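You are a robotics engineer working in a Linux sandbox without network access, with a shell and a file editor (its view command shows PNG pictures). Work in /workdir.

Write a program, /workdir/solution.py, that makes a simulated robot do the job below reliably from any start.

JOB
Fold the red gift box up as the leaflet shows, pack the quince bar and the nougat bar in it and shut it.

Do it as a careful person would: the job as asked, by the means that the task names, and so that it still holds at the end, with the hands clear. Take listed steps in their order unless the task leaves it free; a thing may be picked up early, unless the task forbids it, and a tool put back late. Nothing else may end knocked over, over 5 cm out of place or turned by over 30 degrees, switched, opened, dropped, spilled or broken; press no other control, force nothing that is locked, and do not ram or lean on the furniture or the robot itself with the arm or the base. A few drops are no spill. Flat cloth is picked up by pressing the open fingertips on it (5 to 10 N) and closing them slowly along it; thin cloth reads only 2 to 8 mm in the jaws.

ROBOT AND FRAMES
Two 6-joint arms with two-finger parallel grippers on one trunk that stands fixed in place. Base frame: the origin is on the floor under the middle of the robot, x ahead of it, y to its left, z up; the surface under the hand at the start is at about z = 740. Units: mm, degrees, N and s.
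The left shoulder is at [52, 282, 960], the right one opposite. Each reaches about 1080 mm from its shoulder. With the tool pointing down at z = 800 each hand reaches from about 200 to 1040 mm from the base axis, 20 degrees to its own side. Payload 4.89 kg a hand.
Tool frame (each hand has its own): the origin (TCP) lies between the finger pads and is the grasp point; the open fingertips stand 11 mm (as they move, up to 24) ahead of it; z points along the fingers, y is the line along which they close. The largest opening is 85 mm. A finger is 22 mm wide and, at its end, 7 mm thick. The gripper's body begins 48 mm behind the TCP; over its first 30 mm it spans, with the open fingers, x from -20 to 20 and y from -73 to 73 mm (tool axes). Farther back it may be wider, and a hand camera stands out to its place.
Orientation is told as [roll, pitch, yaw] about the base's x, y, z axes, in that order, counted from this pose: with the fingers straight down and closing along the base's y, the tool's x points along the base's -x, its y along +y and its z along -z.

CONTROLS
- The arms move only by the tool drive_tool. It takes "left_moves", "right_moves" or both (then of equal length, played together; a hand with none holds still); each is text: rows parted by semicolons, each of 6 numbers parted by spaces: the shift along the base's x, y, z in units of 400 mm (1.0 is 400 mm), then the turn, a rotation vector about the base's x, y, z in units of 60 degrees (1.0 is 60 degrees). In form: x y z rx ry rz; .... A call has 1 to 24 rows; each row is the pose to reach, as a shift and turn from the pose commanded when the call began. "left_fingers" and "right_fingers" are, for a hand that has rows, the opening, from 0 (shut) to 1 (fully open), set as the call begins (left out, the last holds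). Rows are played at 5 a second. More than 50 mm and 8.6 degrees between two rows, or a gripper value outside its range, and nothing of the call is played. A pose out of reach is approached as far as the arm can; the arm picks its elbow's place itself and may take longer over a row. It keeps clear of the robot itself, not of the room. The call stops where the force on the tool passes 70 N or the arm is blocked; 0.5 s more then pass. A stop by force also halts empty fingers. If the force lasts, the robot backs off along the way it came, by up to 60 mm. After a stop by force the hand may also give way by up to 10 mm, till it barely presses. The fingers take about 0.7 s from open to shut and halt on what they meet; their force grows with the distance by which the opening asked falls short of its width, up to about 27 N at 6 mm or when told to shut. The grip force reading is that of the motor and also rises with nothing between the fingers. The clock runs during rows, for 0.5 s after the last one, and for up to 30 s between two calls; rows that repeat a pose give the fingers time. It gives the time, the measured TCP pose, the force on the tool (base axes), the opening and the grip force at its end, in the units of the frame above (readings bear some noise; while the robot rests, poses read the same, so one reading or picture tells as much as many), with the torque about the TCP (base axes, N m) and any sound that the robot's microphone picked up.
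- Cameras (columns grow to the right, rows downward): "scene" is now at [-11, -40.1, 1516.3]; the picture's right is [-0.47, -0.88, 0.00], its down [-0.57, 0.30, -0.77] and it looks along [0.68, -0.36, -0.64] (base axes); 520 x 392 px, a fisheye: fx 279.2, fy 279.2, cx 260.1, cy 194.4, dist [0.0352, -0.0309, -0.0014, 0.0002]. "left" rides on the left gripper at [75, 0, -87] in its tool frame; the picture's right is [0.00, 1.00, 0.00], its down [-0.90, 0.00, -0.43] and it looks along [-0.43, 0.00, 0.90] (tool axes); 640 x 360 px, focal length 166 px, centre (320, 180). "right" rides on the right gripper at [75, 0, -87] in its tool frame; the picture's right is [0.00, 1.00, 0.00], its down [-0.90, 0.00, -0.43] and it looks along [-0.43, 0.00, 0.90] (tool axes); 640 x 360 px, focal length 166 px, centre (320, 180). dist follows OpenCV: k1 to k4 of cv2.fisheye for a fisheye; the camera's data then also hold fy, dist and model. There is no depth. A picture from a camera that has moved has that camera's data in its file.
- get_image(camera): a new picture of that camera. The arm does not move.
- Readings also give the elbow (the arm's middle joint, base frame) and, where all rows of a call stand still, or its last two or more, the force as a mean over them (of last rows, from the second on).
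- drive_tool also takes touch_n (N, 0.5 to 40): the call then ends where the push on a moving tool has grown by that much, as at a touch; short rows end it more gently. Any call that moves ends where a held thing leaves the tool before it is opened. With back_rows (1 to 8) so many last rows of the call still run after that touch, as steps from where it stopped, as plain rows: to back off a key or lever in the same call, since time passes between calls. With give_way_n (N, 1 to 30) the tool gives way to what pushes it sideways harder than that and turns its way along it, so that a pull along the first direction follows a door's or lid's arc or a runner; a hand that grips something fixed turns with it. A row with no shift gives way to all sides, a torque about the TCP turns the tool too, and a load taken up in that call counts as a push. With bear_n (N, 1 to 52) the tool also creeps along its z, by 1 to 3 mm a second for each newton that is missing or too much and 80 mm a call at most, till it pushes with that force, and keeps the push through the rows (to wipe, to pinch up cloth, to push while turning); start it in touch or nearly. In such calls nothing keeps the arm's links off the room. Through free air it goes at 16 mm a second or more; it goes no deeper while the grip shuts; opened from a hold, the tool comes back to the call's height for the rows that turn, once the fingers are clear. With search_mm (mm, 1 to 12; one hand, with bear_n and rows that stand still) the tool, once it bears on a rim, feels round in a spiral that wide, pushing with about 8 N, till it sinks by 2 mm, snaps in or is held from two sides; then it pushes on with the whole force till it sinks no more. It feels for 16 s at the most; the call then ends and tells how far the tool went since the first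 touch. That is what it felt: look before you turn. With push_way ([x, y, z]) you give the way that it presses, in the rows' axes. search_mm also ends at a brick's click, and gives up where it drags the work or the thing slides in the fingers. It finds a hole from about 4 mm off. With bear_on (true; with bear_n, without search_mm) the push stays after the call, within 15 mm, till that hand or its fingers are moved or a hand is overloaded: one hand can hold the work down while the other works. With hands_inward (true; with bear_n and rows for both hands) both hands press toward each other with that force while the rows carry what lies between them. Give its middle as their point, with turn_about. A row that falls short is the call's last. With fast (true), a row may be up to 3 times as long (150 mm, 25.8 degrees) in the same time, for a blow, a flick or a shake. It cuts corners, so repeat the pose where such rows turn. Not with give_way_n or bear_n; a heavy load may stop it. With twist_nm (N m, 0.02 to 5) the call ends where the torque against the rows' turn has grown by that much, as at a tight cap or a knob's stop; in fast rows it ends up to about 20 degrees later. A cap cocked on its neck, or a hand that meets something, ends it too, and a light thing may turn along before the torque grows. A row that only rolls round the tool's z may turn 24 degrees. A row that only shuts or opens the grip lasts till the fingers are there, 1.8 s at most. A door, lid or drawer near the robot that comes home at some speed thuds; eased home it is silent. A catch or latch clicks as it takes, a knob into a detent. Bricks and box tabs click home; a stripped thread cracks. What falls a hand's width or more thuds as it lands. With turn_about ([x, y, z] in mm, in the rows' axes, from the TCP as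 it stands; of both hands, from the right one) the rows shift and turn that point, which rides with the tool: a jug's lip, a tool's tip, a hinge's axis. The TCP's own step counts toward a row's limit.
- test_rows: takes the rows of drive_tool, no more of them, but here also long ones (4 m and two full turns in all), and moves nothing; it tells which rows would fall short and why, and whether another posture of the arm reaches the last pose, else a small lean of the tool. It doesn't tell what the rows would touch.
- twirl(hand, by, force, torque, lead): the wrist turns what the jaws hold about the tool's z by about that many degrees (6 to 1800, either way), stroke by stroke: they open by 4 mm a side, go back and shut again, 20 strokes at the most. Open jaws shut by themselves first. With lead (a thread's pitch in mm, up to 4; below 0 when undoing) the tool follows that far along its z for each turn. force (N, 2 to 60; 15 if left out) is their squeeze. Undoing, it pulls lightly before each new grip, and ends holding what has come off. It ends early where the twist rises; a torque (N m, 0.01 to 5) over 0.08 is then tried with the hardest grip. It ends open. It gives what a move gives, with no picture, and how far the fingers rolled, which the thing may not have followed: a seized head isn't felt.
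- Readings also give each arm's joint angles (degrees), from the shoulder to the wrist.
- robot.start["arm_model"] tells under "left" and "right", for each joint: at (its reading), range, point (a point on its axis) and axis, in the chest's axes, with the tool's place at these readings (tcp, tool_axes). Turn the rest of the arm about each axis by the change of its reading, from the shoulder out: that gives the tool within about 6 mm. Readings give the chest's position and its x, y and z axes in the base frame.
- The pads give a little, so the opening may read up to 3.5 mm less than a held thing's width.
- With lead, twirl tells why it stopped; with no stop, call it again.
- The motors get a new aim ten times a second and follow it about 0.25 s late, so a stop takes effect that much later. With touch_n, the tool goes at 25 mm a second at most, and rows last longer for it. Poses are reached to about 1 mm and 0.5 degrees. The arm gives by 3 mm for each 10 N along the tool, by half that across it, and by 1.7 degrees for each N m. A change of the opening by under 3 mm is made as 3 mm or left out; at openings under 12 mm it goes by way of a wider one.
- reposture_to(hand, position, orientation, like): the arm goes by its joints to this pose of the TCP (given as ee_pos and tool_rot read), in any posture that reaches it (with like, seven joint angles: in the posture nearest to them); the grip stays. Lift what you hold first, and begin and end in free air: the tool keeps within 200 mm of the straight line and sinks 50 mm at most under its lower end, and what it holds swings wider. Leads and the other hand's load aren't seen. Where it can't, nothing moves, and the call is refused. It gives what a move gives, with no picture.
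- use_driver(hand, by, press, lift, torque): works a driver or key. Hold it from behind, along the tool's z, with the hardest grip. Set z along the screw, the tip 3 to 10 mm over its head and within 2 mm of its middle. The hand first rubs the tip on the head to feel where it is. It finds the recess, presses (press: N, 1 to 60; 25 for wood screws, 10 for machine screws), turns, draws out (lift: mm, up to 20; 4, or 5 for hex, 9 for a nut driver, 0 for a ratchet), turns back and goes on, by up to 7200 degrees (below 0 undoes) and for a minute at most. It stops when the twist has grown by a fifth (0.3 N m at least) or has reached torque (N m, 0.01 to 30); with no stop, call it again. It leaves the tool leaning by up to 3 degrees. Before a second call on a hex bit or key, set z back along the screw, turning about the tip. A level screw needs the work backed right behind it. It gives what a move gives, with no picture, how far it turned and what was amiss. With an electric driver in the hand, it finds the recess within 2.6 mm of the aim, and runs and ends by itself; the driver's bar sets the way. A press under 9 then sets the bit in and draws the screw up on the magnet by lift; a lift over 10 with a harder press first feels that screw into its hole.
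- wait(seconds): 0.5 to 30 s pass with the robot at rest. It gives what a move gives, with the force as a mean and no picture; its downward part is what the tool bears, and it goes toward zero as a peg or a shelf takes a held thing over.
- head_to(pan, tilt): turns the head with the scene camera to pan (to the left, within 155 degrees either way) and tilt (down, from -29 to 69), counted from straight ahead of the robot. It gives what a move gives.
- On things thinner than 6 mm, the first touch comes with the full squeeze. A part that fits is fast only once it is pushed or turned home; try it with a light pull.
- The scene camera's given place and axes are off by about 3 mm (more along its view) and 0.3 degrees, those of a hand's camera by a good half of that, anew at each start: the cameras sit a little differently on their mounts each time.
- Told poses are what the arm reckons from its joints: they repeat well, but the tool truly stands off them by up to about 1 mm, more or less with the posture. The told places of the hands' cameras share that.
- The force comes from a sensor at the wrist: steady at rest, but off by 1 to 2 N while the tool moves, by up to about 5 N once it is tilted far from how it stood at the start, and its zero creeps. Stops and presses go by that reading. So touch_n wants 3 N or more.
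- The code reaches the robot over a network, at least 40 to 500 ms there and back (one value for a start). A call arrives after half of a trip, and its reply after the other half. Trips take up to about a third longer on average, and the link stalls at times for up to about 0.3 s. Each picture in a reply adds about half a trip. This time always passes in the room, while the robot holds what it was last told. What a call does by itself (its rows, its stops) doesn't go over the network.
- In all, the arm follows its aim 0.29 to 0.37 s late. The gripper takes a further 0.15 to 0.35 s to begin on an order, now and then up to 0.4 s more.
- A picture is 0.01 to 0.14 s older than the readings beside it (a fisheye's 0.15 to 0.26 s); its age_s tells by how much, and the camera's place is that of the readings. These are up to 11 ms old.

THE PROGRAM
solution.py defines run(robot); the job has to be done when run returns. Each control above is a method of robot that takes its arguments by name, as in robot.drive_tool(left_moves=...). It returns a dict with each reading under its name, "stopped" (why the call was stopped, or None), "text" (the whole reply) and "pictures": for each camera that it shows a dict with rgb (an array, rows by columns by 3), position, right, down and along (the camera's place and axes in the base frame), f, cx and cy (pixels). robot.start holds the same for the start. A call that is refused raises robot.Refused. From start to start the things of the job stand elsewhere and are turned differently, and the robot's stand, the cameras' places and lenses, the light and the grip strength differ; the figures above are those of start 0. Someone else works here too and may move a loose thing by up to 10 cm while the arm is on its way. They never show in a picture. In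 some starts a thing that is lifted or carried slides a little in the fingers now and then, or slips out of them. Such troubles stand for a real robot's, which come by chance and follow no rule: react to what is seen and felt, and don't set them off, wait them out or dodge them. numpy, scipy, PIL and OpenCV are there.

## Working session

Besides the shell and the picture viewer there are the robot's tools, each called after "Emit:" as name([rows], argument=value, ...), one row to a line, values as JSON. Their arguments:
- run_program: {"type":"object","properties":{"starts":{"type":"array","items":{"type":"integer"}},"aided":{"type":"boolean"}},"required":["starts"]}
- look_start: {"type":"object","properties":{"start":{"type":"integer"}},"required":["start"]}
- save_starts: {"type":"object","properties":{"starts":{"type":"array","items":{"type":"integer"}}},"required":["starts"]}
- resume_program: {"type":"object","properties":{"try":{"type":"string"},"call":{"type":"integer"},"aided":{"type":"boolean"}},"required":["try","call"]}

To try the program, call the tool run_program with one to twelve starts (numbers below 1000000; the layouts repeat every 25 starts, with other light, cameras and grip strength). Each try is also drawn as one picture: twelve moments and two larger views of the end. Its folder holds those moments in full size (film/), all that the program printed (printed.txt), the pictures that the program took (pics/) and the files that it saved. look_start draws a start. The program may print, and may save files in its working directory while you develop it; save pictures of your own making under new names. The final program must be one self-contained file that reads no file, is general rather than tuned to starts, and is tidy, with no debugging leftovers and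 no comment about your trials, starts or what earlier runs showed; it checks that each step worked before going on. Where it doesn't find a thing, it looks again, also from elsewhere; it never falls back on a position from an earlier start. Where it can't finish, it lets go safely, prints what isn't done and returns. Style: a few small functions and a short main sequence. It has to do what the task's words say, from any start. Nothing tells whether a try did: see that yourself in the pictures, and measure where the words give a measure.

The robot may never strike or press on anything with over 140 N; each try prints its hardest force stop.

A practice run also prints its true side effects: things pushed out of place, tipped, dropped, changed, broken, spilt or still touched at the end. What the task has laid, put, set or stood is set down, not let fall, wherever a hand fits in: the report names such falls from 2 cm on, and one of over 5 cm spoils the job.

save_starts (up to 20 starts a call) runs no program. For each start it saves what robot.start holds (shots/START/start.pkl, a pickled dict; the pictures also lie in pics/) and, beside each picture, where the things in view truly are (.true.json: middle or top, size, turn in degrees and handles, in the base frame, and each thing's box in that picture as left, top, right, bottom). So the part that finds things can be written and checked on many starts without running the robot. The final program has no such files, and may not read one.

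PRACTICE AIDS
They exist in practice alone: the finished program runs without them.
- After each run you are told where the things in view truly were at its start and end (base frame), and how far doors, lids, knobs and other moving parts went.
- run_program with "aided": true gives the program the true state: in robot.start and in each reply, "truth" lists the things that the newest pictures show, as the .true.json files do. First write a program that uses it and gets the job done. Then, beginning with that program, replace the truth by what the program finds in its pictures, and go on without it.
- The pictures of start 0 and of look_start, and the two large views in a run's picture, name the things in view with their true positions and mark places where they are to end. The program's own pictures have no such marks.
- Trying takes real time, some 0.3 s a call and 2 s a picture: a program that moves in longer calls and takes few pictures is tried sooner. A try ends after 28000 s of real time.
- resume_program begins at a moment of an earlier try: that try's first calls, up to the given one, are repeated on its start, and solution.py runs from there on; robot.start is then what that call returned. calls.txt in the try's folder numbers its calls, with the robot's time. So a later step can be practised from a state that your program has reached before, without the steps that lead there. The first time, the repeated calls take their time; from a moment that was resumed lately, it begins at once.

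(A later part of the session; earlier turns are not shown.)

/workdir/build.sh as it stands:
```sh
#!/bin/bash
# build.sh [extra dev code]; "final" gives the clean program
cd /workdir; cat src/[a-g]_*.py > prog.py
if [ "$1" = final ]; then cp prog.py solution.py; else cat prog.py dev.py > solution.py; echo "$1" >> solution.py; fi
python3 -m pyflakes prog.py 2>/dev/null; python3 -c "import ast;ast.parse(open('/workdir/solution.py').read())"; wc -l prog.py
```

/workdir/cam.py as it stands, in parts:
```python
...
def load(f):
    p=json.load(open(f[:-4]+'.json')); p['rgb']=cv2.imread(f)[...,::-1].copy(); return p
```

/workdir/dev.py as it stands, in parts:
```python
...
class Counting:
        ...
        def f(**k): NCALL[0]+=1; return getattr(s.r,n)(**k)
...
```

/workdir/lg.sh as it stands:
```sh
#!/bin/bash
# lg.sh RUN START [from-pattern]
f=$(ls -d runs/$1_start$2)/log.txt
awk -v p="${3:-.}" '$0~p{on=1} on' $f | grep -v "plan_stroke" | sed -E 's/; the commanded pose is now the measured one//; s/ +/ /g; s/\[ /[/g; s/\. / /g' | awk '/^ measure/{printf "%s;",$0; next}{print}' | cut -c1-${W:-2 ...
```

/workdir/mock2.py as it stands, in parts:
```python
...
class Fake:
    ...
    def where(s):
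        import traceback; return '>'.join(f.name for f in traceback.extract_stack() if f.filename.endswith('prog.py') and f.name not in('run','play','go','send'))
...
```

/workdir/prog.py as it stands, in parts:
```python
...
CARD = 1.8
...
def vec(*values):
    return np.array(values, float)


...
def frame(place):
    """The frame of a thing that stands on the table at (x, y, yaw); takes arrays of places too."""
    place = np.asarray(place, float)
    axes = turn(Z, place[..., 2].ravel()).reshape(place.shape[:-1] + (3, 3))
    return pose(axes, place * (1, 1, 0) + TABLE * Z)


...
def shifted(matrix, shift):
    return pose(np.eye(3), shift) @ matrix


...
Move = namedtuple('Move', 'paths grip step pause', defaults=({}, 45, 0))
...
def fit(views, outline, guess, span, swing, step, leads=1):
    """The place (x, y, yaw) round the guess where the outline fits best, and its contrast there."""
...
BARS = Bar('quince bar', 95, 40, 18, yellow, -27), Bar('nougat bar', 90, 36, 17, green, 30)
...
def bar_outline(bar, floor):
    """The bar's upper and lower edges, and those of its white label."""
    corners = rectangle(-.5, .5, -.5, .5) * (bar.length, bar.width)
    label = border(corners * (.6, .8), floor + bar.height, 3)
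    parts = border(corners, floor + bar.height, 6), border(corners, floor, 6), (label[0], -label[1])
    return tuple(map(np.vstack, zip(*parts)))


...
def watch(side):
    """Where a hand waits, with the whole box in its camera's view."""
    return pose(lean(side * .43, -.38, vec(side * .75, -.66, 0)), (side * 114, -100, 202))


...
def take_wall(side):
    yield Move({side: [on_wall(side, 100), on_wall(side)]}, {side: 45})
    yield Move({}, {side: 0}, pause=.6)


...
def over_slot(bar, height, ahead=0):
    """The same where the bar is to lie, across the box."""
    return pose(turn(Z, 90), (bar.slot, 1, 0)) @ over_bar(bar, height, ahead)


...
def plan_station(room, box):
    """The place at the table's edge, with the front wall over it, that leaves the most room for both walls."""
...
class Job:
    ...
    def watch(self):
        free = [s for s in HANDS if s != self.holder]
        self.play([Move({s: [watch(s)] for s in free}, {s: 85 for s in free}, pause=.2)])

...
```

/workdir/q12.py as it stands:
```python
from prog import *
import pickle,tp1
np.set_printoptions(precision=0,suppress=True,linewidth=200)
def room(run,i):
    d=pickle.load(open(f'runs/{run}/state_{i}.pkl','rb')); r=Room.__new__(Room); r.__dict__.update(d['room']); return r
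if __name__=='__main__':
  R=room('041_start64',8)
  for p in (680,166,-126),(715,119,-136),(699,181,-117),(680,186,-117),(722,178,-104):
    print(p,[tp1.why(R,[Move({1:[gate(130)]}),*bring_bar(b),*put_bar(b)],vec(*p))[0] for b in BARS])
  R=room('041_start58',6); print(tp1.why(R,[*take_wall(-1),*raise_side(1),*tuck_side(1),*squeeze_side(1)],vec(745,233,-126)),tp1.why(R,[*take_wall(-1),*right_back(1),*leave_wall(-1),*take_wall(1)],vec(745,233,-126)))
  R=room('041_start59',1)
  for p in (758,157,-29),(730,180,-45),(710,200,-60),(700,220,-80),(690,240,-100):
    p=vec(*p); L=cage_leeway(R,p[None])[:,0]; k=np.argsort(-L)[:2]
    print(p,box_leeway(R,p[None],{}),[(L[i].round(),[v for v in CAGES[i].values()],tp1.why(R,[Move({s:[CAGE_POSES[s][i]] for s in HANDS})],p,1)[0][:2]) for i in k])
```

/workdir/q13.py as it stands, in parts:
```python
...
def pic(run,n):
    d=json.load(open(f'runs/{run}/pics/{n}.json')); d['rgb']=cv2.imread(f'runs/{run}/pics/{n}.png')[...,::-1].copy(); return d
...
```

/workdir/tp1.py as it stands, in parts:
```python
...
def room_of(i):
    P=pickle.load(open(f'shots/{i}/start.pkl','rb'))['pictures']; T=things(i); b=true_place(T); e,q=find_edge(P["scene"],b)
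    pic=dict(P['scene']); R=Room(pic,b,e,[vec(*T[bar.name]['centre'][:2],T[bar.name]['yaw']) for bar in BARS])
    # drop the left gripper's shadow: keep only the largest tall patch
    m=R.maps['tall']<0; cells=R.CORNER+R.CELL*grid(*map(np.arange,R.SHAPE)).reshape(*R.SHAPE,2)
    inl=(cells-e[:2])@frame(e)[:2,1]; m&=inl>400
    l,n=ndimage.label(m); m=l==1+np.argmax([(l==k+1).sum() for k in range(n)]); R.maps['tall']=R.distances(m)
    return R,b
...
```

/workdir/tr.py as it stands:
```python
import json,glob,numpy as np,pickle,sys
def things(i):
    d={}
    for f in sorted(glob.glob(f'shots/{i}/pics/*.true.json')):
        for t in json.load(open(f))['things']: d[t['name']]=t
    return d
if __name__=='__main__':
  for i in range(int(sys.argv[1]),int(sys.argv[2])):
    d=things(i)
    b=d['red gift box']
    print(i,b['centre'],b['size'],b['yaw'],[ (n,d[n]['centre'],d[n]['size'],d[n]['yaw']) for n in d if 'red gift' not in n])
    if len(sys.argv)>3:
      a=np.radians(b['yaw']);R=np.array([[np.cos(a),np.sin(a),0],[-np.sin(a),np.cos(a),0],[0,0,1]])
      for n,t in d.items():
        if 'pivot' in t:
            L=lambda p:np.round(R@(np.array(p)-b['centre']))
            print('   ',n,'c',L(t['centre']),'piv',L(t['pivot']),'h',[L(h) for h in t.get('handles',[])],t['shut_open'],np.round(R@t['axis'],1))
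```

```bash
cd /workdir && W=260 ./lg.sh 045 83 | head -30; tail -20 runs/045_start83/calls.txt | cut -c1-300
```

```text
#0 find the things call 0
#1 raise the back wall call 3
 t18 at [697 80 -53.] moved 1 q0.39 err [1.8 4.7 -0.2] 
 plan_station [677.5 235.7 -135 ]
 t27 at [692 80 -53.] moved 5 q0.25 err [-1.1 1 0 ] 
 >> 37.6 stopped in row 13 (right hand): the force on the tool passed its limit at 123 N (the readings are from after the stop)
TROUBLE Trouble('stopped in row 13 (right hand): the force on the tool passed its limit at 123 N (the readings are from after the stop)') call 13
#1 raise the back wall call 16
 t53 at [662 122 -84.] moved 106 q0.06 err [9.9 -39.2 -0.3] lbe=15 rfe=13 riw=15 row=-46 rwt=-40
 t57 at [719 159 -92.] moved 71 q0.02 err [-20.8 20.8 -7.7] bw=-3 lbe=15 llw=24 rfe=13 row=-48
 t63 at [660 119 -82.] moved 76 q0.07 err [13.2 -41.2 1.6] bw=-4 lbe=15 llw=24 rfe=13 row=-49
 t66 at [722 159 -91.] moved 78 q0.02 err [-20.6 23.8 -7 ] bw=-4 lbe=15 llw=24 rfe=13 row=-50
 plan_station [679.9 238.9 -134.9]
 t77 at [655 130 -82.] moved 78 q0.06 err [1.2 -45.5 2.1] bw=-5 lbe=15 llw=24 l=-18 rfe=13 row=-52
TROUBLE Trouble('the box is not to be seen') call 37
#1 raise the back wall call 40
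 t93 at [738 160 -86.] moved 89 q0.01 err [-20.5 40.7 -2 ] bw=-6 lbe=15 llw=24 rfe=13 row=-57
 t99 at [746 159 -88.] moved 9 q0.01 err [-19.2 47.9 -3.8] bw=-7 lbe=15 llw=24 rfe=13 row=-58
 plan_station [676.6 235.4 -134.9]
 t109 at [746 161 -89.] moved 3 q0.00 err [-20.8 48.1 -4.6] bw=-6 lbe=15 llw=24 l=-18 rfe=13 row=-61 tf=22
 >> 119.6 stopped in row 5 (right hand): the force on the tool passed its limit at 70 N (the readings are from after the stop)
TROUBLE Trouble('stopped in row 5 (right hand): the force on the tool passed its limit at 70 N (the readings are from after the stop)') call 56
#1 raise the back wall call 59
 t131 at [750 161 -87.] moved 6 q0.02 err [-20.8 52.8 -3.2] bw=-6 fw=6 lbe=15 llw=24 l=-19 rfe=-23 row=-64
 plan_station [675.8 234.6 -134.9]
 t140 at [752 163 -88.] moved 4 q0.00 err [-22.2 54.5 -4.3] bw=-6 fw=6 lbe=15 llw=24 l=-19 rfe=-23 row=-66 tf=24
 >> 150.3 stopped in row 7 (right hand): the force on the tool passed its limit at 72 N (the readings are from after the stop)
TROUBLE Trouble('stopped in row 7 (right hand): the force on the tool passed its limit at 72 N (the readings are from after the stop)') call 71
#1 raise the back wall call 74
 t162 at [743 161 -89.] moved 10 q0.02 err [-21.2 46 -6.3] bw=-6 fw=6 lbe=15 llw=25 l=-21 rfe=-28 row=-69
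66 140.4 s get_image
67 142.1 s get_image
68 145.4 s drive_tool
69 146.8 s drive_tool
70 148.2 s drive_tool
71 150.3 s drive_tool
72 153.1 s drive_tool
73 156.3 s drive_tool
74 159.6 s drive_tool
75 162.0 s drive_tool
76 162.1 s get_image
77 162.3 s get_image
78 163.8 s get_image
79 171.0 s drive_tool
80 171.1 s get_image
81 171.3 s get_image
82 172.8 s get_image
83 177.0 s drive_tool
84 179.6 s drive_tool
85 182.2 s drive_tool
```

```bash
cd /workdir && cat mk.sh mock2.py; nproc; ls mock* mk*
```

```text
#!/bin/bash
cd /workdir; python3 mock2.py $(seq 0 2 24) > m1.out 2>&1 & python3 mock2.py $(seq 1 2 23) > m2.out 2>&1; wait
cat m1.out m2.out | grep -v "The box is\|calls" | cut -c1-150 | awk '/^[0-9]+$/{printf "\n%s:",$0; next}{gsub(/ +/," "); gsub(/carry_out>/,""); gsub(/call /,""); gsub(/ \/ /,"/"); printf "%s;",$0}' | grep -v ':$' | cut -c1-500
# kinematic dry run with perfect fake perception: python3 mock2.py 2 4 ...
import sys,pickle,numpy as np
import prog as S
from prog import *
import tp1
from tr import things
np.set_printoptions(precision=0,suppress=True)
class Fake:
    class Refused(Exception): pass
    def __init__(s,start):
        s.start=dict(start); s.st=dict(start); s.t=0; s.n=0; s.job=None
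        s.p={h:pose(Rotation.from_euler('xyz',start[n+'_tool_rot'],degrees=True).as_matrix()*(-1,1,-1),start[n+'_ee_pos']) for h,n in HANDS.items()}
    def head_to(s,**k): pass
    def get_image(s,camera): return {'pictures':{camera:s.start['pictures'][camera]}}
    def drive_tool(s,**a):
        seq={}
        for h,n in HANDS.items():
            rows=np.array([[float(v) for v in r.split()] for r in a[n+'_moves'].split(';')]); T=s.p[h]; assert len(rows)<=24
            seq[h]=pose(Rotation.from_rotvec(rows[:,3:]*60,degrees=True).as_matrix()@T[:3,:3],T[:3,3]+rows[:,:3]*400); A=np.concatenate([T[None],seq[h]])
            assert np.linalg.norm(np.diff(A[:,:3,3],axis=0),axis=1).max()<=50
            assert np.degrees(Rotation.from_matrix(A[1:,:3,:3]@A[:-1,:3,:3].swapaxes(1,2)).magnitude()).max()<=8.6
            s.p[h]=A[-1]; s.st[n+'_ee_pos']=A[-1,:3,3]
            if n+'_fingers' in a: assert 0<=a[n+'_fingers']<=1; s.st[n+'_gripper_width']=a[n+'_fingers']*85+8*(27<a[n+'_fingers']*85<33)+6*(a[n+'_fingers']==0)
            q=posture(h,A)[0]; dq=np.abs(np.diff(q,axis=0)).max(0)
            if wrap(dq).max()>35 or dq[5]>180: print('   jump',s.where(),n,dq)
        if s.job.room:
            L=s.job.room.leeway(seq)
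            if L.min()<LIMIT and "carry" not in s.where().split(">")[-1]:
                k=L.argmin(); print('   call',s.n,s.where(),k+1,'/',len(L),tp1.why(s.job.room,[Move({h:[shifted(seq[h][k],-TABLE*Z)] for h in HANDS})],vec(0,0,0),1)[0][:2])
        s.t+=len(rows)*.2+.8; s.n+=1; s.st.update(time=s.t,text='click' if 'press_side' in s.moving() else '',stopped=None); return dict(s.st)
    def moving(s):
        f=sys._getframe()
        while f:
            if f.f_code.co_name=='play' and 'moves' in f.f_locals: return str(f.f_locals['moves'])
            f=f.f_back
        return ''
    def where(s):
        import traceback; return '>'.join(f.name for f in traceback.extract_stack() if f.filename.endswith('prog.py') and f.name not in('run','play','go','send'))
LIMIT=3
def dry(i,shift=(0,0,0)):
    start=pickle.load(open(f'shots/{i}/start.pkl','rb')); f=Fake(start); room,b=tp1.room_of(i); T=things(i)
    def survey(job):
        f.job=job; job.pictures=[]; next(job.overview()); job.room=room; job.place=b+shift; job.bars={bar:vec(*T[bar.name]['centre'][:2],T[bar.name]['yaw']) for bar in BARS}
    S.STEPS[0]=('s',survey); S.Job.look=lambda s:0; S.Job.pictures=[]; S.Job.locate=lambda s,*u:0; S.refind_edge=lambda *a:(None,0); S.see_bar=lambda job,bar,guess,*a:guess.copy()
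    def judge(s,o):
        o=list(o)[0]; n=list(o)[0]; s.folds[n]={'back':50 if s.folds.get('back')==50 else 86,'lid':s.folds.get('lid',0)}.get(n,s.folds.get(n))
    S.Job.judge=judge; S.Job.card_share=lambda *a:0; S.tinted=lambda p,t:[0]
    print(i); S.run(f); print('  calls',f.n,'time',round(f.t))
if __name__=='__main__':
    for i in sys.argv[1:]: dry(int(i))
2
mk.sh
mock.out
mock.py
mock2.py
```

```bash
cd /workdir && ./build.sh && cat > q19.py <<'E'
from q12 import *
def idle(side,d): return Move({side:[shifted(watch(side),vec(side*d[0],d[1],d[2]))]})
for i in range(25):
    R,b=tp1.room_of(i); st=plan_station(R,b)
    out=[i,st]
    for d in (0,0,0),(60,0,0),(110,0,10),(110,60,10):
        out.append(tp1.why(R,[idle(1,d),*take_wall(-1)],st,1)[0][:2])
    print(*out,flush=True)
E
time python3 q19.py
```

```text
1290 prog.py
0 [ 674.  178. -135.] (28, 'pair6-13') (49, 'pair6-13') (73, 'pair6-13') (81, 'llid0')
1 [ 650.  210. -135.] (17, 'pair6-13') (38, 'pair6-13') (62, 'pair6-13') (81, 'llid0')
2 [ 668.  163. -135.] (37, 'pair6-13') (60, 'pair6-13') (81, 'llid0') (81, 'llid0')
3 [ 682.  175. -135.] (30, 'pair6-13') (51, 'pair6-13') (75, 'pair6-13') (81, 'llid0')
4 [ 683.  249. -134.] (0, 'pair6-13') (17, 'pair6-13') (39, 'pair6-13') (78, 'ljoint5')
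5 [664. 128. -90.] (81, 'llid0') (81, 'llid0') (81, 'llid0') (81, 'llid0')
6 [ 694.  113. -135.] (60, 'pair6-13') (81, 'llid0') (81, 'llid0') (81, 'llid0')
7 [ 734.  153. -135.] (38, 'pair6-13') (56, 'pair6-13') (79, 'pair6-13') (81, 'llid0')
8 [ 671.  232. -135.] (6, 'pair6-13') (24, 'pair6-13') (47, 'pair6-13') (80, 'ljoint5')
9 [ 684.  244. -135.] (0, 'pair6-13') (17, 'pair6-13') (39, 'pair6-13') (79, 'ljoint5')
10 [ 733.  154. -135.] (39, 'pair6-13') (58, 'pair6-13') (81, 'llid0') (81, 'llid0')
11 [ 619.  249. -135.] (6, 'pair6-13') (25, 'pair6-14') (42, 'pair6-14') (74, 'ljoint5')
12 [ 736.  160. -135.] (37, 'pair6-13') (55, 'pair6-13') (78, 'pair6-13') (81, 'llid0')
13 [ 682.  179. -135.] (28, 'pair6-13') (50, 'pair6-13') (73, 'pair6-13') (81, 'llid0')
14 [ 643.  215. -135.] (16, 'pair6-13') (38, 'pair6-13') (62, 'pair6-13') (81, 'llid0')
15 [ 634.  199. -135.] (24, 'pair6-13') (47, 'pair6-13') (72, 'pair6-13') (81, 'llid0')
16 [ 619.  188. -135.] (31, 'pair6-13') (57, 'pair6-13') (81, 'llid0') (81, 'llid0')
17 [ 613.  256. -135.] (5, 'pair6-13') (18, 'pair6-14') (36, 'pair6-14') (72, 'ljoint5')
18 [ 723.  218. -135.] (9, 'pair6-13') (24, 'pair6-13') (45, 'pair6-13') (81, 'llid0')
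19 [ 651.  209. -136.] (15, 'pair6-13') (37, 'pair6-13') (60, 'pair6-13') (81, 'llid0')
20 [ 651.  207. -135.] (17, 'pair6-13') (39, 'pair6-13') (63, 'pair6-13') (81, 'llid0')
21 [ 630.  187. -135.] (29, 'pair6-13') (54, 'pair6-13') (79, 'pair6-13') (81, 'llid0')
22 [ 713.  200. -135.] (17, 'pair6-13') (34, 'pair6-13') (57, 'pair6-13') (81, 'llid0')
23 [ 650.  209. -135.] (19, 'pair6-13') (41, 'pair6-13') (65, 'pair6-13') (81, 'llid0')
24 [ 689.  180. -135.] (27, 'pair6-13') (48, 'pair6-13') (71, 'pair6-13') (81, 'llid0')
real	0m27.715s
user	0m25.290s
sys	0m2.357s
```

```bash
cd /workdir && W=230 ./lg.sh 045 86 '#10' | head -30; ls runs/045_start86/pics | grep right | tail -22 | tr '\n' ' '; cat q13.py | head -20; for s in 80 89 91 92 93 99; do ./lg.sh 045 $s '#15' | sed -n 2p | grep -o "llw.*"; done; for s in 51 53 55 58 64 68 69; do ./lg.sh 041 $s '#1[45] shut' | sed -n 2p | grep -o "llw.*"; done
```

```text
#10 pack the nougat bar call 381
 t713 at [702 211 -97.] moved 2 q0.42 err [-2 1.4 0.1] 
 see_bar nougat bar [496.8 -29.3 3 ] [([497.0, -29.0, 756.0], 2.0, 0)] w 85.2
 see_bar nougat bar [697 182.2 -0.2] [([700.0, 180.0, 824.0], -7.0, 0)] w 32.0
 see_bar nougat bar None [([700.0, 180.0, 750.0], -7.0, 0)] w 42.5
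 t738 at [701 211 -97.] moved 2 q0.38 err [-1.7 0.7 -0.4] 
TROUBLE Trouble('the nougat bar does not lie in its place in the box') call 403
#10 pack the nougat bar call 406
 t749 at [702 211 -97.] moved 2 q0.42 err [-1.9 1.6 0.2] 
 see_bar nougat bar None [([700.0, 180.0, 750.0], -7.0, 0)] w 85.2
TROUBLE Trouble('the nougat bar is not where it was') call 421
#10 pack the nougat bar call 424
 t780 at [702 211 -97.] moved 0 q0.43 err [-1.9 1.4 0.2] 
 see_bar nougat bar [715.5 220.7 1.7] [([713.0, 219.0, 750.0], 1.0, 0)] w 85.2
 see_bar nougat bar None [([721.0, 225.0, 750.0], 5.0, 0)] w 85.2
TROUBLE Trouble('the nougat bar is not where it was') call 441
#10 pack the nougat bar call 444
 t814 at [722 264 -82.] moved 71 q0.41 err [-1.8 0.7 -0.5] bw=90 fw=90 liw=90 low=90 lwt=90 riw=90 row=90 rwt=90
 t817 at [723 264 -83.] moved 0 q0.43 err [-1.7 1 -0.6] 
 >> 826.1 right hand out of reach, approached as far as the arm can: row 14 (row 14: joint 3 at its end (1 is at the shoulder); short by 4.0 mm and 2.0 degrees)
 see_bar nougat bar [729.3 258.6 202.7] [([732.0, 252.0, 750.0], 19.0, 0)] w 85.2
 see_bar nougat bar None [([732.0, 252.0, 750.0], 19.0, 0)] w 85.2
TROUBLE Trouble('the nougat bar is not where it was') call 465
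#10 pack the nougat bar call 468
 t854 at [724 291 -68.] moved 51 q0.41 err [-1.4 1.4 -0.1] 
 t857 at [724 290 -68.] moved 0 q0.44 err [-1.1 1.2 -0.2] 
 >> 865.9 right hand out of reach, approached as far as the arm can: row 10 (row 10: joint 3 at its end (1 is at the shoulder); short by 4.0 mm and 1.0 degrees)
TROUBLE Trouble('a pose was out of reach') call 479
 >> 868.8 right hand out of reach, approached as far as the arm can: row 3 (row 3: joint 3 at its end (1 is at the shoulder); short by 9.0 mm and 0.0 degrees)
442_right.json 442_right.png 447_right.json 447_right.png 460_right.json 460_right.png 465_right.json 465_right.png 467_right.json 467_right.png 480_right.json 480_right.png 484_right.json 484_right.png 489_right.json 489_right.png 491_right.json 491_right.png 504_right.json 504_right.png 508_right.json 508_right.png from prog import *
import json,sys,glob
np.set_printoptions(precision=1,suppress=True,linewidth=200)
def pic(run,n):
    d=json.load(open(f'runs/{run}/pics/{n}.json')); d['rgb']=cv2.imread(f'runs/{run}/pics/{n}.png')[...,::-1].copy(); return d
def strip(p,edge,xs=np.arange(-330,330,1.),ys=np.arange(30,-30,-.5)):
    P=apply(frame(edge),grid(xs,ys,[0])).reshape(len(xs),len(ys),3).swapaxes(0,1)
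    im=np.dstack([np.nan_to_num(sample(p,p['rgb'][...,c].astype(float),P)) for c in range(3)]).astype(np.uint8)[...,::-1].copy()
    im=cv2.resize(im,None,fx=2,fy=1); im[60,::6]=(255,255,0); return im
if __name__=='__main__':
    e=vec(641.1,293.4,-135.2)
    cv2.imwrite('v/a.png',np.vstack([strip(pic('042_start54',n),e) for n in('041_left','042_right','046_right','058_right','045_scene')]))
llw=86 low=90 lwt=90 riw=90 rlw=92 row=90 rwt=90 tf=59
llw=88 low=90 lwt=89 riw=90 rlw=92 row=90 rwt=90 tf=59
llw=87 low=90 lwt=91 riw=90 rlw=90 row=90 rwt=90 tf=59
llw=90 low=90 lwt=90 riw=91 rlw=92 row=90 rwt=89 tf=59
llw=88 low=90 lwt=89 riw=89 rlw=92 row=90 rwt=91 tf=59
llw=91 low=90 lwt=91 riw=88 rlw=92 row=90 rwt=92 tf=58
llw=89 low=90 lwt=87 riw=90 rlw=91 row=90 rwt=91 tf=59
llw=85 low=90 lwt=89 riw=90 rlw=94 row=90 rwt=91 tf=58
```

```bash
cd /workdir && ls runs/045_start86/pics | grep right | tail -44 | grep png | tr '\n' ' '; python3 - <<'E'
import cv2,numpy as np,glob
fs=sorted(glob.glob('runs/045_start86/pics/*_right.png'))
fs=[f for f in fs if 415<=int(f.split('/')[-1][:3])<=448]
print(fs)
ims=[cv2.imread(f) for f in fs[-6:]]
cv2.imwrite('v/a.png',np.vstack([np.hstack(ims[i:i+2]) for i in (0,2,4)]))
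E
```

```text
387_right.png 395_right.png 400_right.png 406_right.png 411_right.png 413_right.png 417_right.png 422_right.png 428_right.png 433_right.png 435_right.png 442_right.png 447_right.png 460_right.png 465_right.png 467_right.png 480_right.png 484_right.png 489_right.png 491_right.png 504_right.png 508_right.png ['runs/045_start86/pics/417_right.png', 'runs/045_start86/pics/422_right.png', 'runs/045_start86/pics/428_right.png', 'runs/045_start86/pics/433_right.png', 'runs/045_start86/pics/435_right.png', 'runs/045_start86/pics/442_right.png', 'runs/045_start86/pics/447_right.png']
```

View /workdir/v/a.png

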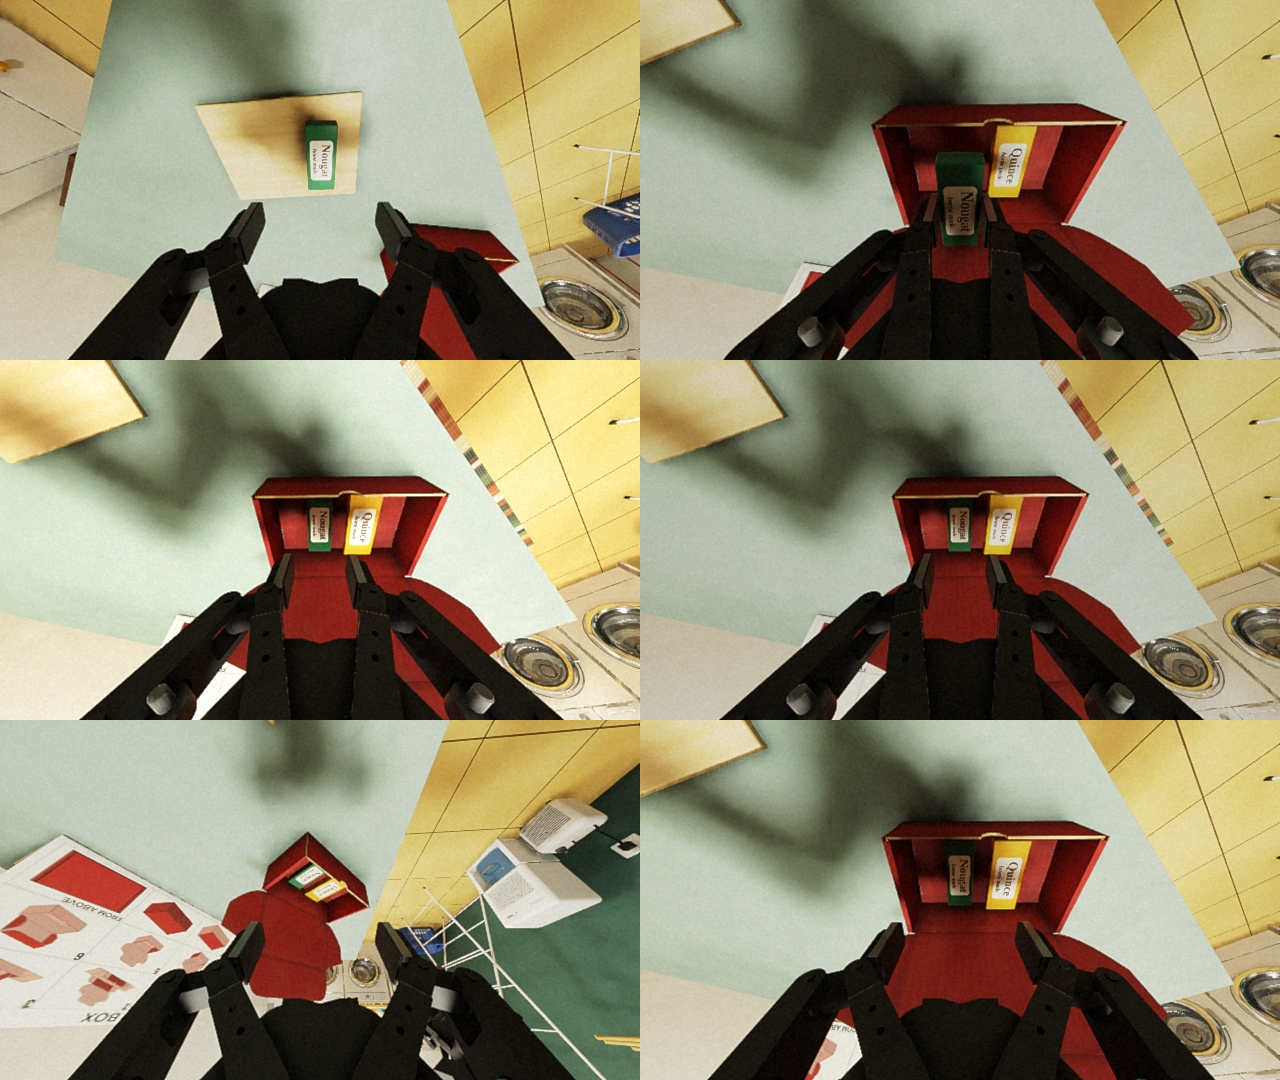

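```bash
cd /workdir && cat > q20.py <<'E'
from q13 import *
import re,os
def green2(r,g,b): return np.clip((g-r)/.25,0,1)
def tinted2(pictures,tint,k):
    views=[]
    for picture in pictures:
        rgb = cv2.GaussianBlur(picture['rgb'].astype(np.float32), (0, 0), .8)
        light = rgb.max(axis=2)
        image = tint(*np.moveaxis(rgb, 2, 0) / (light + 10))
        image[(light < .22 * np.percentile(light, 85)) & (np.ptp(rgb, axis=2) < k * (light + 10))] = np.nan
        views.append((picture, image))
    return views
ims=[]
for n in '428_right','447_right':
    p=pic('045_start86',n); bar=BARS[1]
    print(p['rgb'][180:190,315:322].mean((0,1)),p['rgb'][125:135,315:322].mean((0,1)))
    for tint,k in (green,.4),(green,.25),(green,0),(green2,.25):
        v=tinted2([p],tint,k); print(n,k,fit(v,bar_outline(bar,CARD),vec(700,180,-7),24,24,3,8))
        im=v[0][1][100:230,240:400]; ims.append(np.where(np.isnan(im)[...,None],(0,0,255),im[...,None]*255*np.ones(3)).astype(np.uint8))
cv2.imwrite('v/a.png',cv2.resize(np.vstack([np.hstack(ims[:4]),np.hstack(ims[4:])]),None,fx=1.6,fy=1.6))
E
python3 q20.py
```

```text
[39.5 38.1 21.1] [37.2 14.8  7.9]
428_right 0.4 (array([697.3, 187. ,  -0. ]), np.float32(0.09088013))
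428_right 0.25 (array([729.3, 185.3,  -3.2]), np.float32(0.13276818))
428_right 0 (array([729.3, 185.3,  -3.2]), np.float32(0.13266748))
428_right 0.25 (array([729.3, 170. , -11.4]), np.float32(0.15956424))
[23.4 26.5 12.4] [11.3 15.3  4.8]
447_right 0.4 (array([701.7, 181. ,  -4.2]), np.float32(0.11273421))
447_right 0.25 (array([700. , 181. ,  -3.2]), np.float32(0.14937535))
447_right 0 (array([700. , 181. ,  -3.2]), np.float32(0.14937535))
447_right 0.25 (array([699.7, 180.7,  -2.6]), np.float32(0.18431465))
```

View /workdir/v/a.png

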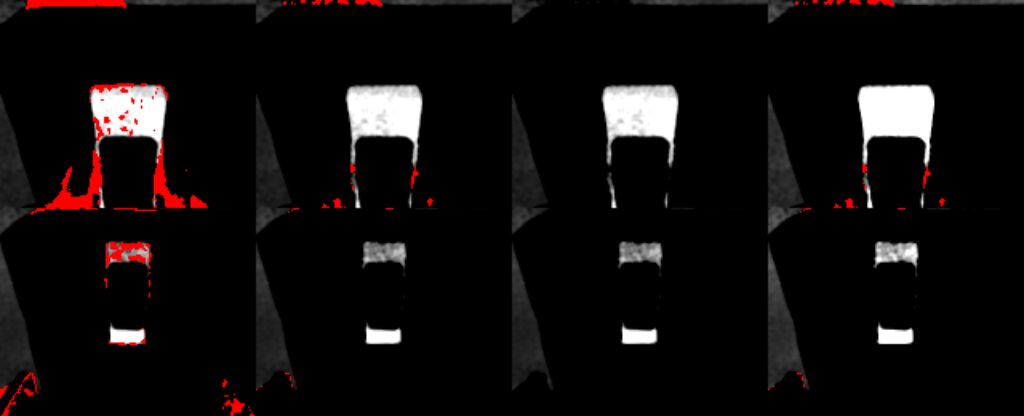

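```bash
cd /workdir && cat > q21.py <<'E'
from q13 import *
from prog import *
import re,os,pickle
exec(open('q20.py').read().split('ims=[]')[0].split('import re,os')[1])
for run in sorted(glob.glob('runs/04[15]_start*')):
    if not os.path.exists(run+'/state_10.pkl'): continue
    out=[run[5:]]
    for k,bar in zip((9,10),BARS):
        d=pickle.load(open(run+f'/state_{k}.pkl','rb')); g=d['bars'][k-9]; best=None
        for f in sorted(glob.glob(run+'/pics/*_right.json')):
            j=json.load(open(f)); 
            tcp=frame(d['place'])@over_slot(bar,110,-20); cam=(tcp@(75,0,-87,1))[:3]
            if np.linalg.norm(cam-j['position'])<6: best=f; break
        if best is None: continue
        p=pic(run[5:],os.path.basename(best)[:-5])
        out.append(bar.name[0]+' '.join('%.2f'%fit(tinted2([p],bar.tint,kk),bar_outline(bar,CARD),g,12,12,3,2)[1] for kk in(.4,.3,.25)))
        if k==9: out.append('false n %.2f'%fit(tinted2([p],green,.3),bar_outline(BARS[1],CARD),g,140,90,7,8)[1])
    print(*out,flush=True)
E
python3 q21.py
```

```text
041_start51 q0.01 0.01 0.01 false n 0.16 n0.01 0.01 0.01
041_start53 q0.03 0.03 0.03 false n 0.10 n0.01 0.01 0.01
041_start55 q0.00 0.00 0.00 false n 0.10 n0.00 0.00 0.00
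041_start58 q0.02 0.02 0.02 false n 0.05 n0.00 0.00 0.00
041_start64 q0.03 0.03 0.03 false n 0.20 n0.00 0.00 0.00
041_start68 q0.00 0.00 0.00 false n 0.09 n0.00 0.00 0.00
041_start69 q0.02 0.02 0.02 false n 0.03 n0.00 0.00 0.00
045_start80 q0.46 0.46 0.46 false n 0.06 n0.32 0.38 0.39
045_start86 q0.41 0.41 0.41 false n 0.02
045_start89 q0.35 0.35 0.35 false n 0.04 n0.18 0.21 0.22
045_start91 q0.40 0.40 0.40 false n 0.02 n0.24 0.29 0.29
045_start92 q0.36 0.36 0.36 false n 0.02 n0.15 0.16 0.16
045_start93 q0.39 0.39 0.39 false n 0.03 n0.21 0.22 0.23
045_start99 q0.41 0.41 0.41 false n 0.03 n0.24 0.28 0.29
```

```bash
cd /workdir && cat geo.py | head -70; cat q7.py | head -30; cat chk.py | head -30
```

```text
# offline clearance checker, box frame (z=0 table)
import numpy as np, cv2
from scipy.spatial import cKDTree
from lib1 import *
def fill(poly,h=2.5):
    poly=np.array(poly,float); lo,hi=poly.min(0),poly.max(0)
    g=np.stack(np.meshgrid(np.arange(lo[0],hi[0],h*2),np.arange(lo[1],hi[1],h*2)),-1).reshape(-1,2)
    g=g[[cv2.pointPolygonTest(poly.astype(np.float32),tuple(map(float,p)),False)>0 for p in g]]
    e=[a+(b-a)*np.linspace(0,1,int(np.linalg.norm(b-a)/h)+2)[:,None] for a,b in zip(poly,np.roll(poly,-1,0))]
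    P=np.vstack([g.reshape(-1,2)]+e); return np.c_[P,np.full(len(P),.9)]
rect=lambda a,b,c,d:[(a,c),(b,c),(b,d),(a,d)]
EAR=[(88.3,58.5),(138,59.5),(140,61),(140,98.5),(116,112.3),(88.3,114)]
WING=[(82.5,119),(95,121.5),(106,129),(116,139),(125,150),(134.5,165),(134.5,202.5),(82.5,220.5)]
PAN={'base':(None,None,None,rect(-90.5,90.5,-56,56)),'fw':('base',(0,-56),-X,rect(-88.3,88.3,-116,-56)),'bw':('base',(0,56),X,rect(-88.3,88.3,56,116)),
 'lid':('bw',(0,116),X,rect(-82.5,82.5,116,225.5)),'tuck':('lid',(0,225.5),X,[(-78.5,225.5),(78.5,225.5),(78.5,257),(72,273),(57,279.5),(-57,279.5),(-72,273),(-78.5,257)])}
for s,n in((1,'R'),(-1,'L')):
    m=lambda p,sy=1:np.array(p)*[s,sy]
    PAN.update({'fe'+n:('fw',(s*88.3,0),-s*Y,m(EAR,-1)),'be'+n:('bw',(s*88.3,0),-s*Y,m(EAR)),'w'+n:('lid',(s*82.5,0),-s*Y,m(WING)),
     'ow'+n:('base',(s*90.5,0),-s*Y,m(rect(90.5,150.7,-56,56))),'wt'+n:('ow'+n,(s*150.7,0),-s*Y,m(rect(150.7,155.5,-54,54))),'iw'+n:('wt'+n,(s*155.5,0),-s*Y,m([(155.5,-53.5),(215,-50.5),(215,50.5),(155.5,53.5)]))})
PTS={k:fill(v[3]) for k,v in PAN.items()}
def place(k,P,A):
    while PAN[k][0]:
        par,o,ax,_=PAN[k]; o=V(*o,.9); P=o+(P-o)@rv(ax,A.get(k,0)).T; k=par
    return P
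def panels(A): return {k:place(k,P,A) for k,P in PTS.items()}
_G={}
def gripper(w):
    """surface points in the tool frame, labels"""
    if w in _G: return _G[w]
    t=tip(w); out=[]; lab=[]
    def slab(x0,x1,y0,y1,z,name,cap=False):
        P=fill(rect(x0,x1,y0,y1),2 if name[0]=='f' else 4)
        if not cap: P=P[(np.minimum(abs(P[:,0]-x0),abs(P[:,0]-x1))<.1)|(np.minimum(abs(P[:,1]-y0),abs(P[:,1]-y1))<.1)]
        P[:,2]=z; out.append(P); lab.extend([name]*len(P))
    for z in np.arange(t,-76,-2.):
        d=t-z; c=63+10*min(w/40,1)
        yo=np.interp(d,[0,3,6,38,46,t+65-30*w/85,t+70,t+80],[w/2+7,w/2+7,w/2+12,w/2+13,w/2+22,c,c,45+28*w/85])
        yi=w/2 if d<38 else np.interp(z,[-55,t-38],[0,w/2]); hx=np.interp(d,[39,44,60],[11,15,19])
        for g in(1,-1): slab(-hx,hx,*sorted((g*yi,g*yo)),z,('f' if d<40 else 'k')+'+-'[g<0],d==0)
    slab(-19,19,-22,22,-48,'palm',True)
    for z in np.arange(-76,-250,-4.):
        a=np.linspace(0,6.28,40); r=37.5 if z<-96 else 30
        out.append(np.c_[r*np.cos(a),42*np.sin(a),0*a+z]); lab+=['body']*40
        if -120<z<-80: slab(30,97,-22,22,z,'cam',z>-86)
        if -127<z<-80: slab(-56,-20,-25,25,z,'block',z>-86)
    _G[w]=np.vstack(out),np.array(lab); return _G[w]
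def clear(pose,w,A,skip=(),limit=12,extra={}):
    G,lab=gripper(w); W=pose[0]-V(0,0,740)+G@pose[1].T; T=cKDTree(W); res=[]
    for k,P in {**panels(A),**extra}.items():
        if k in skip: continue
        d,i=T.query(P,distance_upper_bound=limit); j=d.argmin()
        if d[j]<limit: res.append('%s:%s %.0f'%(k,lab[i[j]],d[j]))
    j=W[:,2].argmin()
    if W[j,2]<limit: res.append('table:%s %.0f'%(lab[j],W[j,2]))
    return ', '.join(res)
def pushed(pose,w,A,k,lo=-30,hi=179,gap=2.):
    """largest angle of flap k that still touches the gripper (searching down from hi), contact point"""
    G,lab=gripper(w); W=pose[0]-V(0,0,740)+G@pose[1].T; T=cKDTree(W)
    for a in np.arange(hi,lo,-1.):
        P=place(k,PTS[k],{**A,k:a}); d,i=T.query(P,distance_upper_bound=gap); j=d.argmin()
        if d[j]<gap: return a,str(lab[i[j]]),P[j].round().tolist()
def pts(pose,w): return pose[0]-V(0,0,740)+gripper(w)[0]@pose[1].T
B0=Box(0,0,0)
from chk import *
A={'bw':89,'fw':90,**{k+n:90 for k in('be','fe','ow','wt','iw') for n in 'RL'}}
T=lambda t,l=0,w=0:{**A,'tuck':t,'lid':l,'wR':w,'wL':w}
trace(shut_lid(),[T(59,-5,90)]*3+[T(59,42,90)]+[T(59,54,90)]*2+[T(112,55,90),T(110,67,90),T(100,68,90),T(90,90,90),T(90,90,90),T(90,90,90)],range(12),{},limit=12)
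for a in ((115,92,30),(72,51,45),(58,50,41),(58,50,34),(58,50,28),(58,50,10),(58,50,4)):
    P=over_lid(*a); print(a,geo.pushed((P[:3,3]+740*Z,P[:3,:3]),85,T(59,0,90),'lid',-20,100,1.5) if 0 else [ (l,geo.clear((P[:3,3]+740*Z,P[:3,:3]),85,T(59,l,90),('bw',),2.2)) for l in range(100,0,-1) if geo.clear((P[:3,3]+740*Z,P[:3,:3]),85,T(59,l,90),('bw',),2.2)][:1])
# offline clearance of moves against the panels
import geo,sys,numpy as np
exec(''.join(open('src/'+f).read() for f in('a_base.py','b_arms.py','c_vision.py','d_room.py','e_moves.py')))
np.set_printoptions(precision=1,suppress=True,linewidth=200)
B=frame((640,120,-110)); Bi=np.linalg.inv(B)
def trace(moves,A,which,start=None,w=None,limit=9,skip=()):
    cur={s:B@watch(s) for s in HANDS}; cur.update({s:B@p for s,p in (start or {}).items()}); W={1:85,-1:85}; W.update(w or {})
    for i,m in enumerate(moves):
        W.update(m.grip); rows=rows_through(cur,{s:[B@p for p in path] for s,path in m.paths.items()},20)
        cur={s:rows[s][-1] for s in HANDS}
        if i not in which: continue
        a=A[which.index(i)] if isinstance(A,list) else A
        for s in m.paths:
            out=[]
            for k,T in enumerate(rows[s]):
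                T=Bi@T; r=geo.clear((T[:3,3]+740*Z,T[:3,:3]),W[s],a,skip,limit)
                if r: out.append('%d/%d %s'%(k+1,len(rows[s]),r))
            print('  move',i,HANDS[s],' | '.join(out[:3]+out[3:][-2:]))
if __name__=='__main__':
    print([round(float(geo.tip(w)),1) for w in(0,25,40,55,70,85)])
    E=pose(np.eye(3),(0,-60,0))
    print('raise'); trace(raise_back(E),[{},{},{'bw':55},{'bw':55},{'bw':55}],[0,1,7,9,10])
    print('crease'); trace(crease_back(55,151),[{'bw':55}]*2+[{'bw':88}]*3,[0,2,4,5,6])
    print('front'); trace(crease_front(0,140),[{'bw':88}]*2+[{'bw':88,'fw':88}]*2,[0,2,5,6])
    A={'bw':88,'fw':88}
    for s,n in((1,'R'),(-1,'L')):
        print('take',s); trace([*take_wall(s),*leave_wall(s)],A,[0,3])
        m=[*fold_ear(s,1,152),*fold_ear(s,-1,145),*right_back(s),*lock_side(s)]
        A1={**A,'be'+n:88}; A2={**A1,'fe'+n:88}; A3={**A2,'ow'+n:90,'wt'+n:90,'iw'+n:90}
        print('ears',s); trace(m,[A,A1,A1,A2,A2,A2,A2,A3],[0,2,3,5,6,8,9,18],{-s:on_wall(-s)})
```

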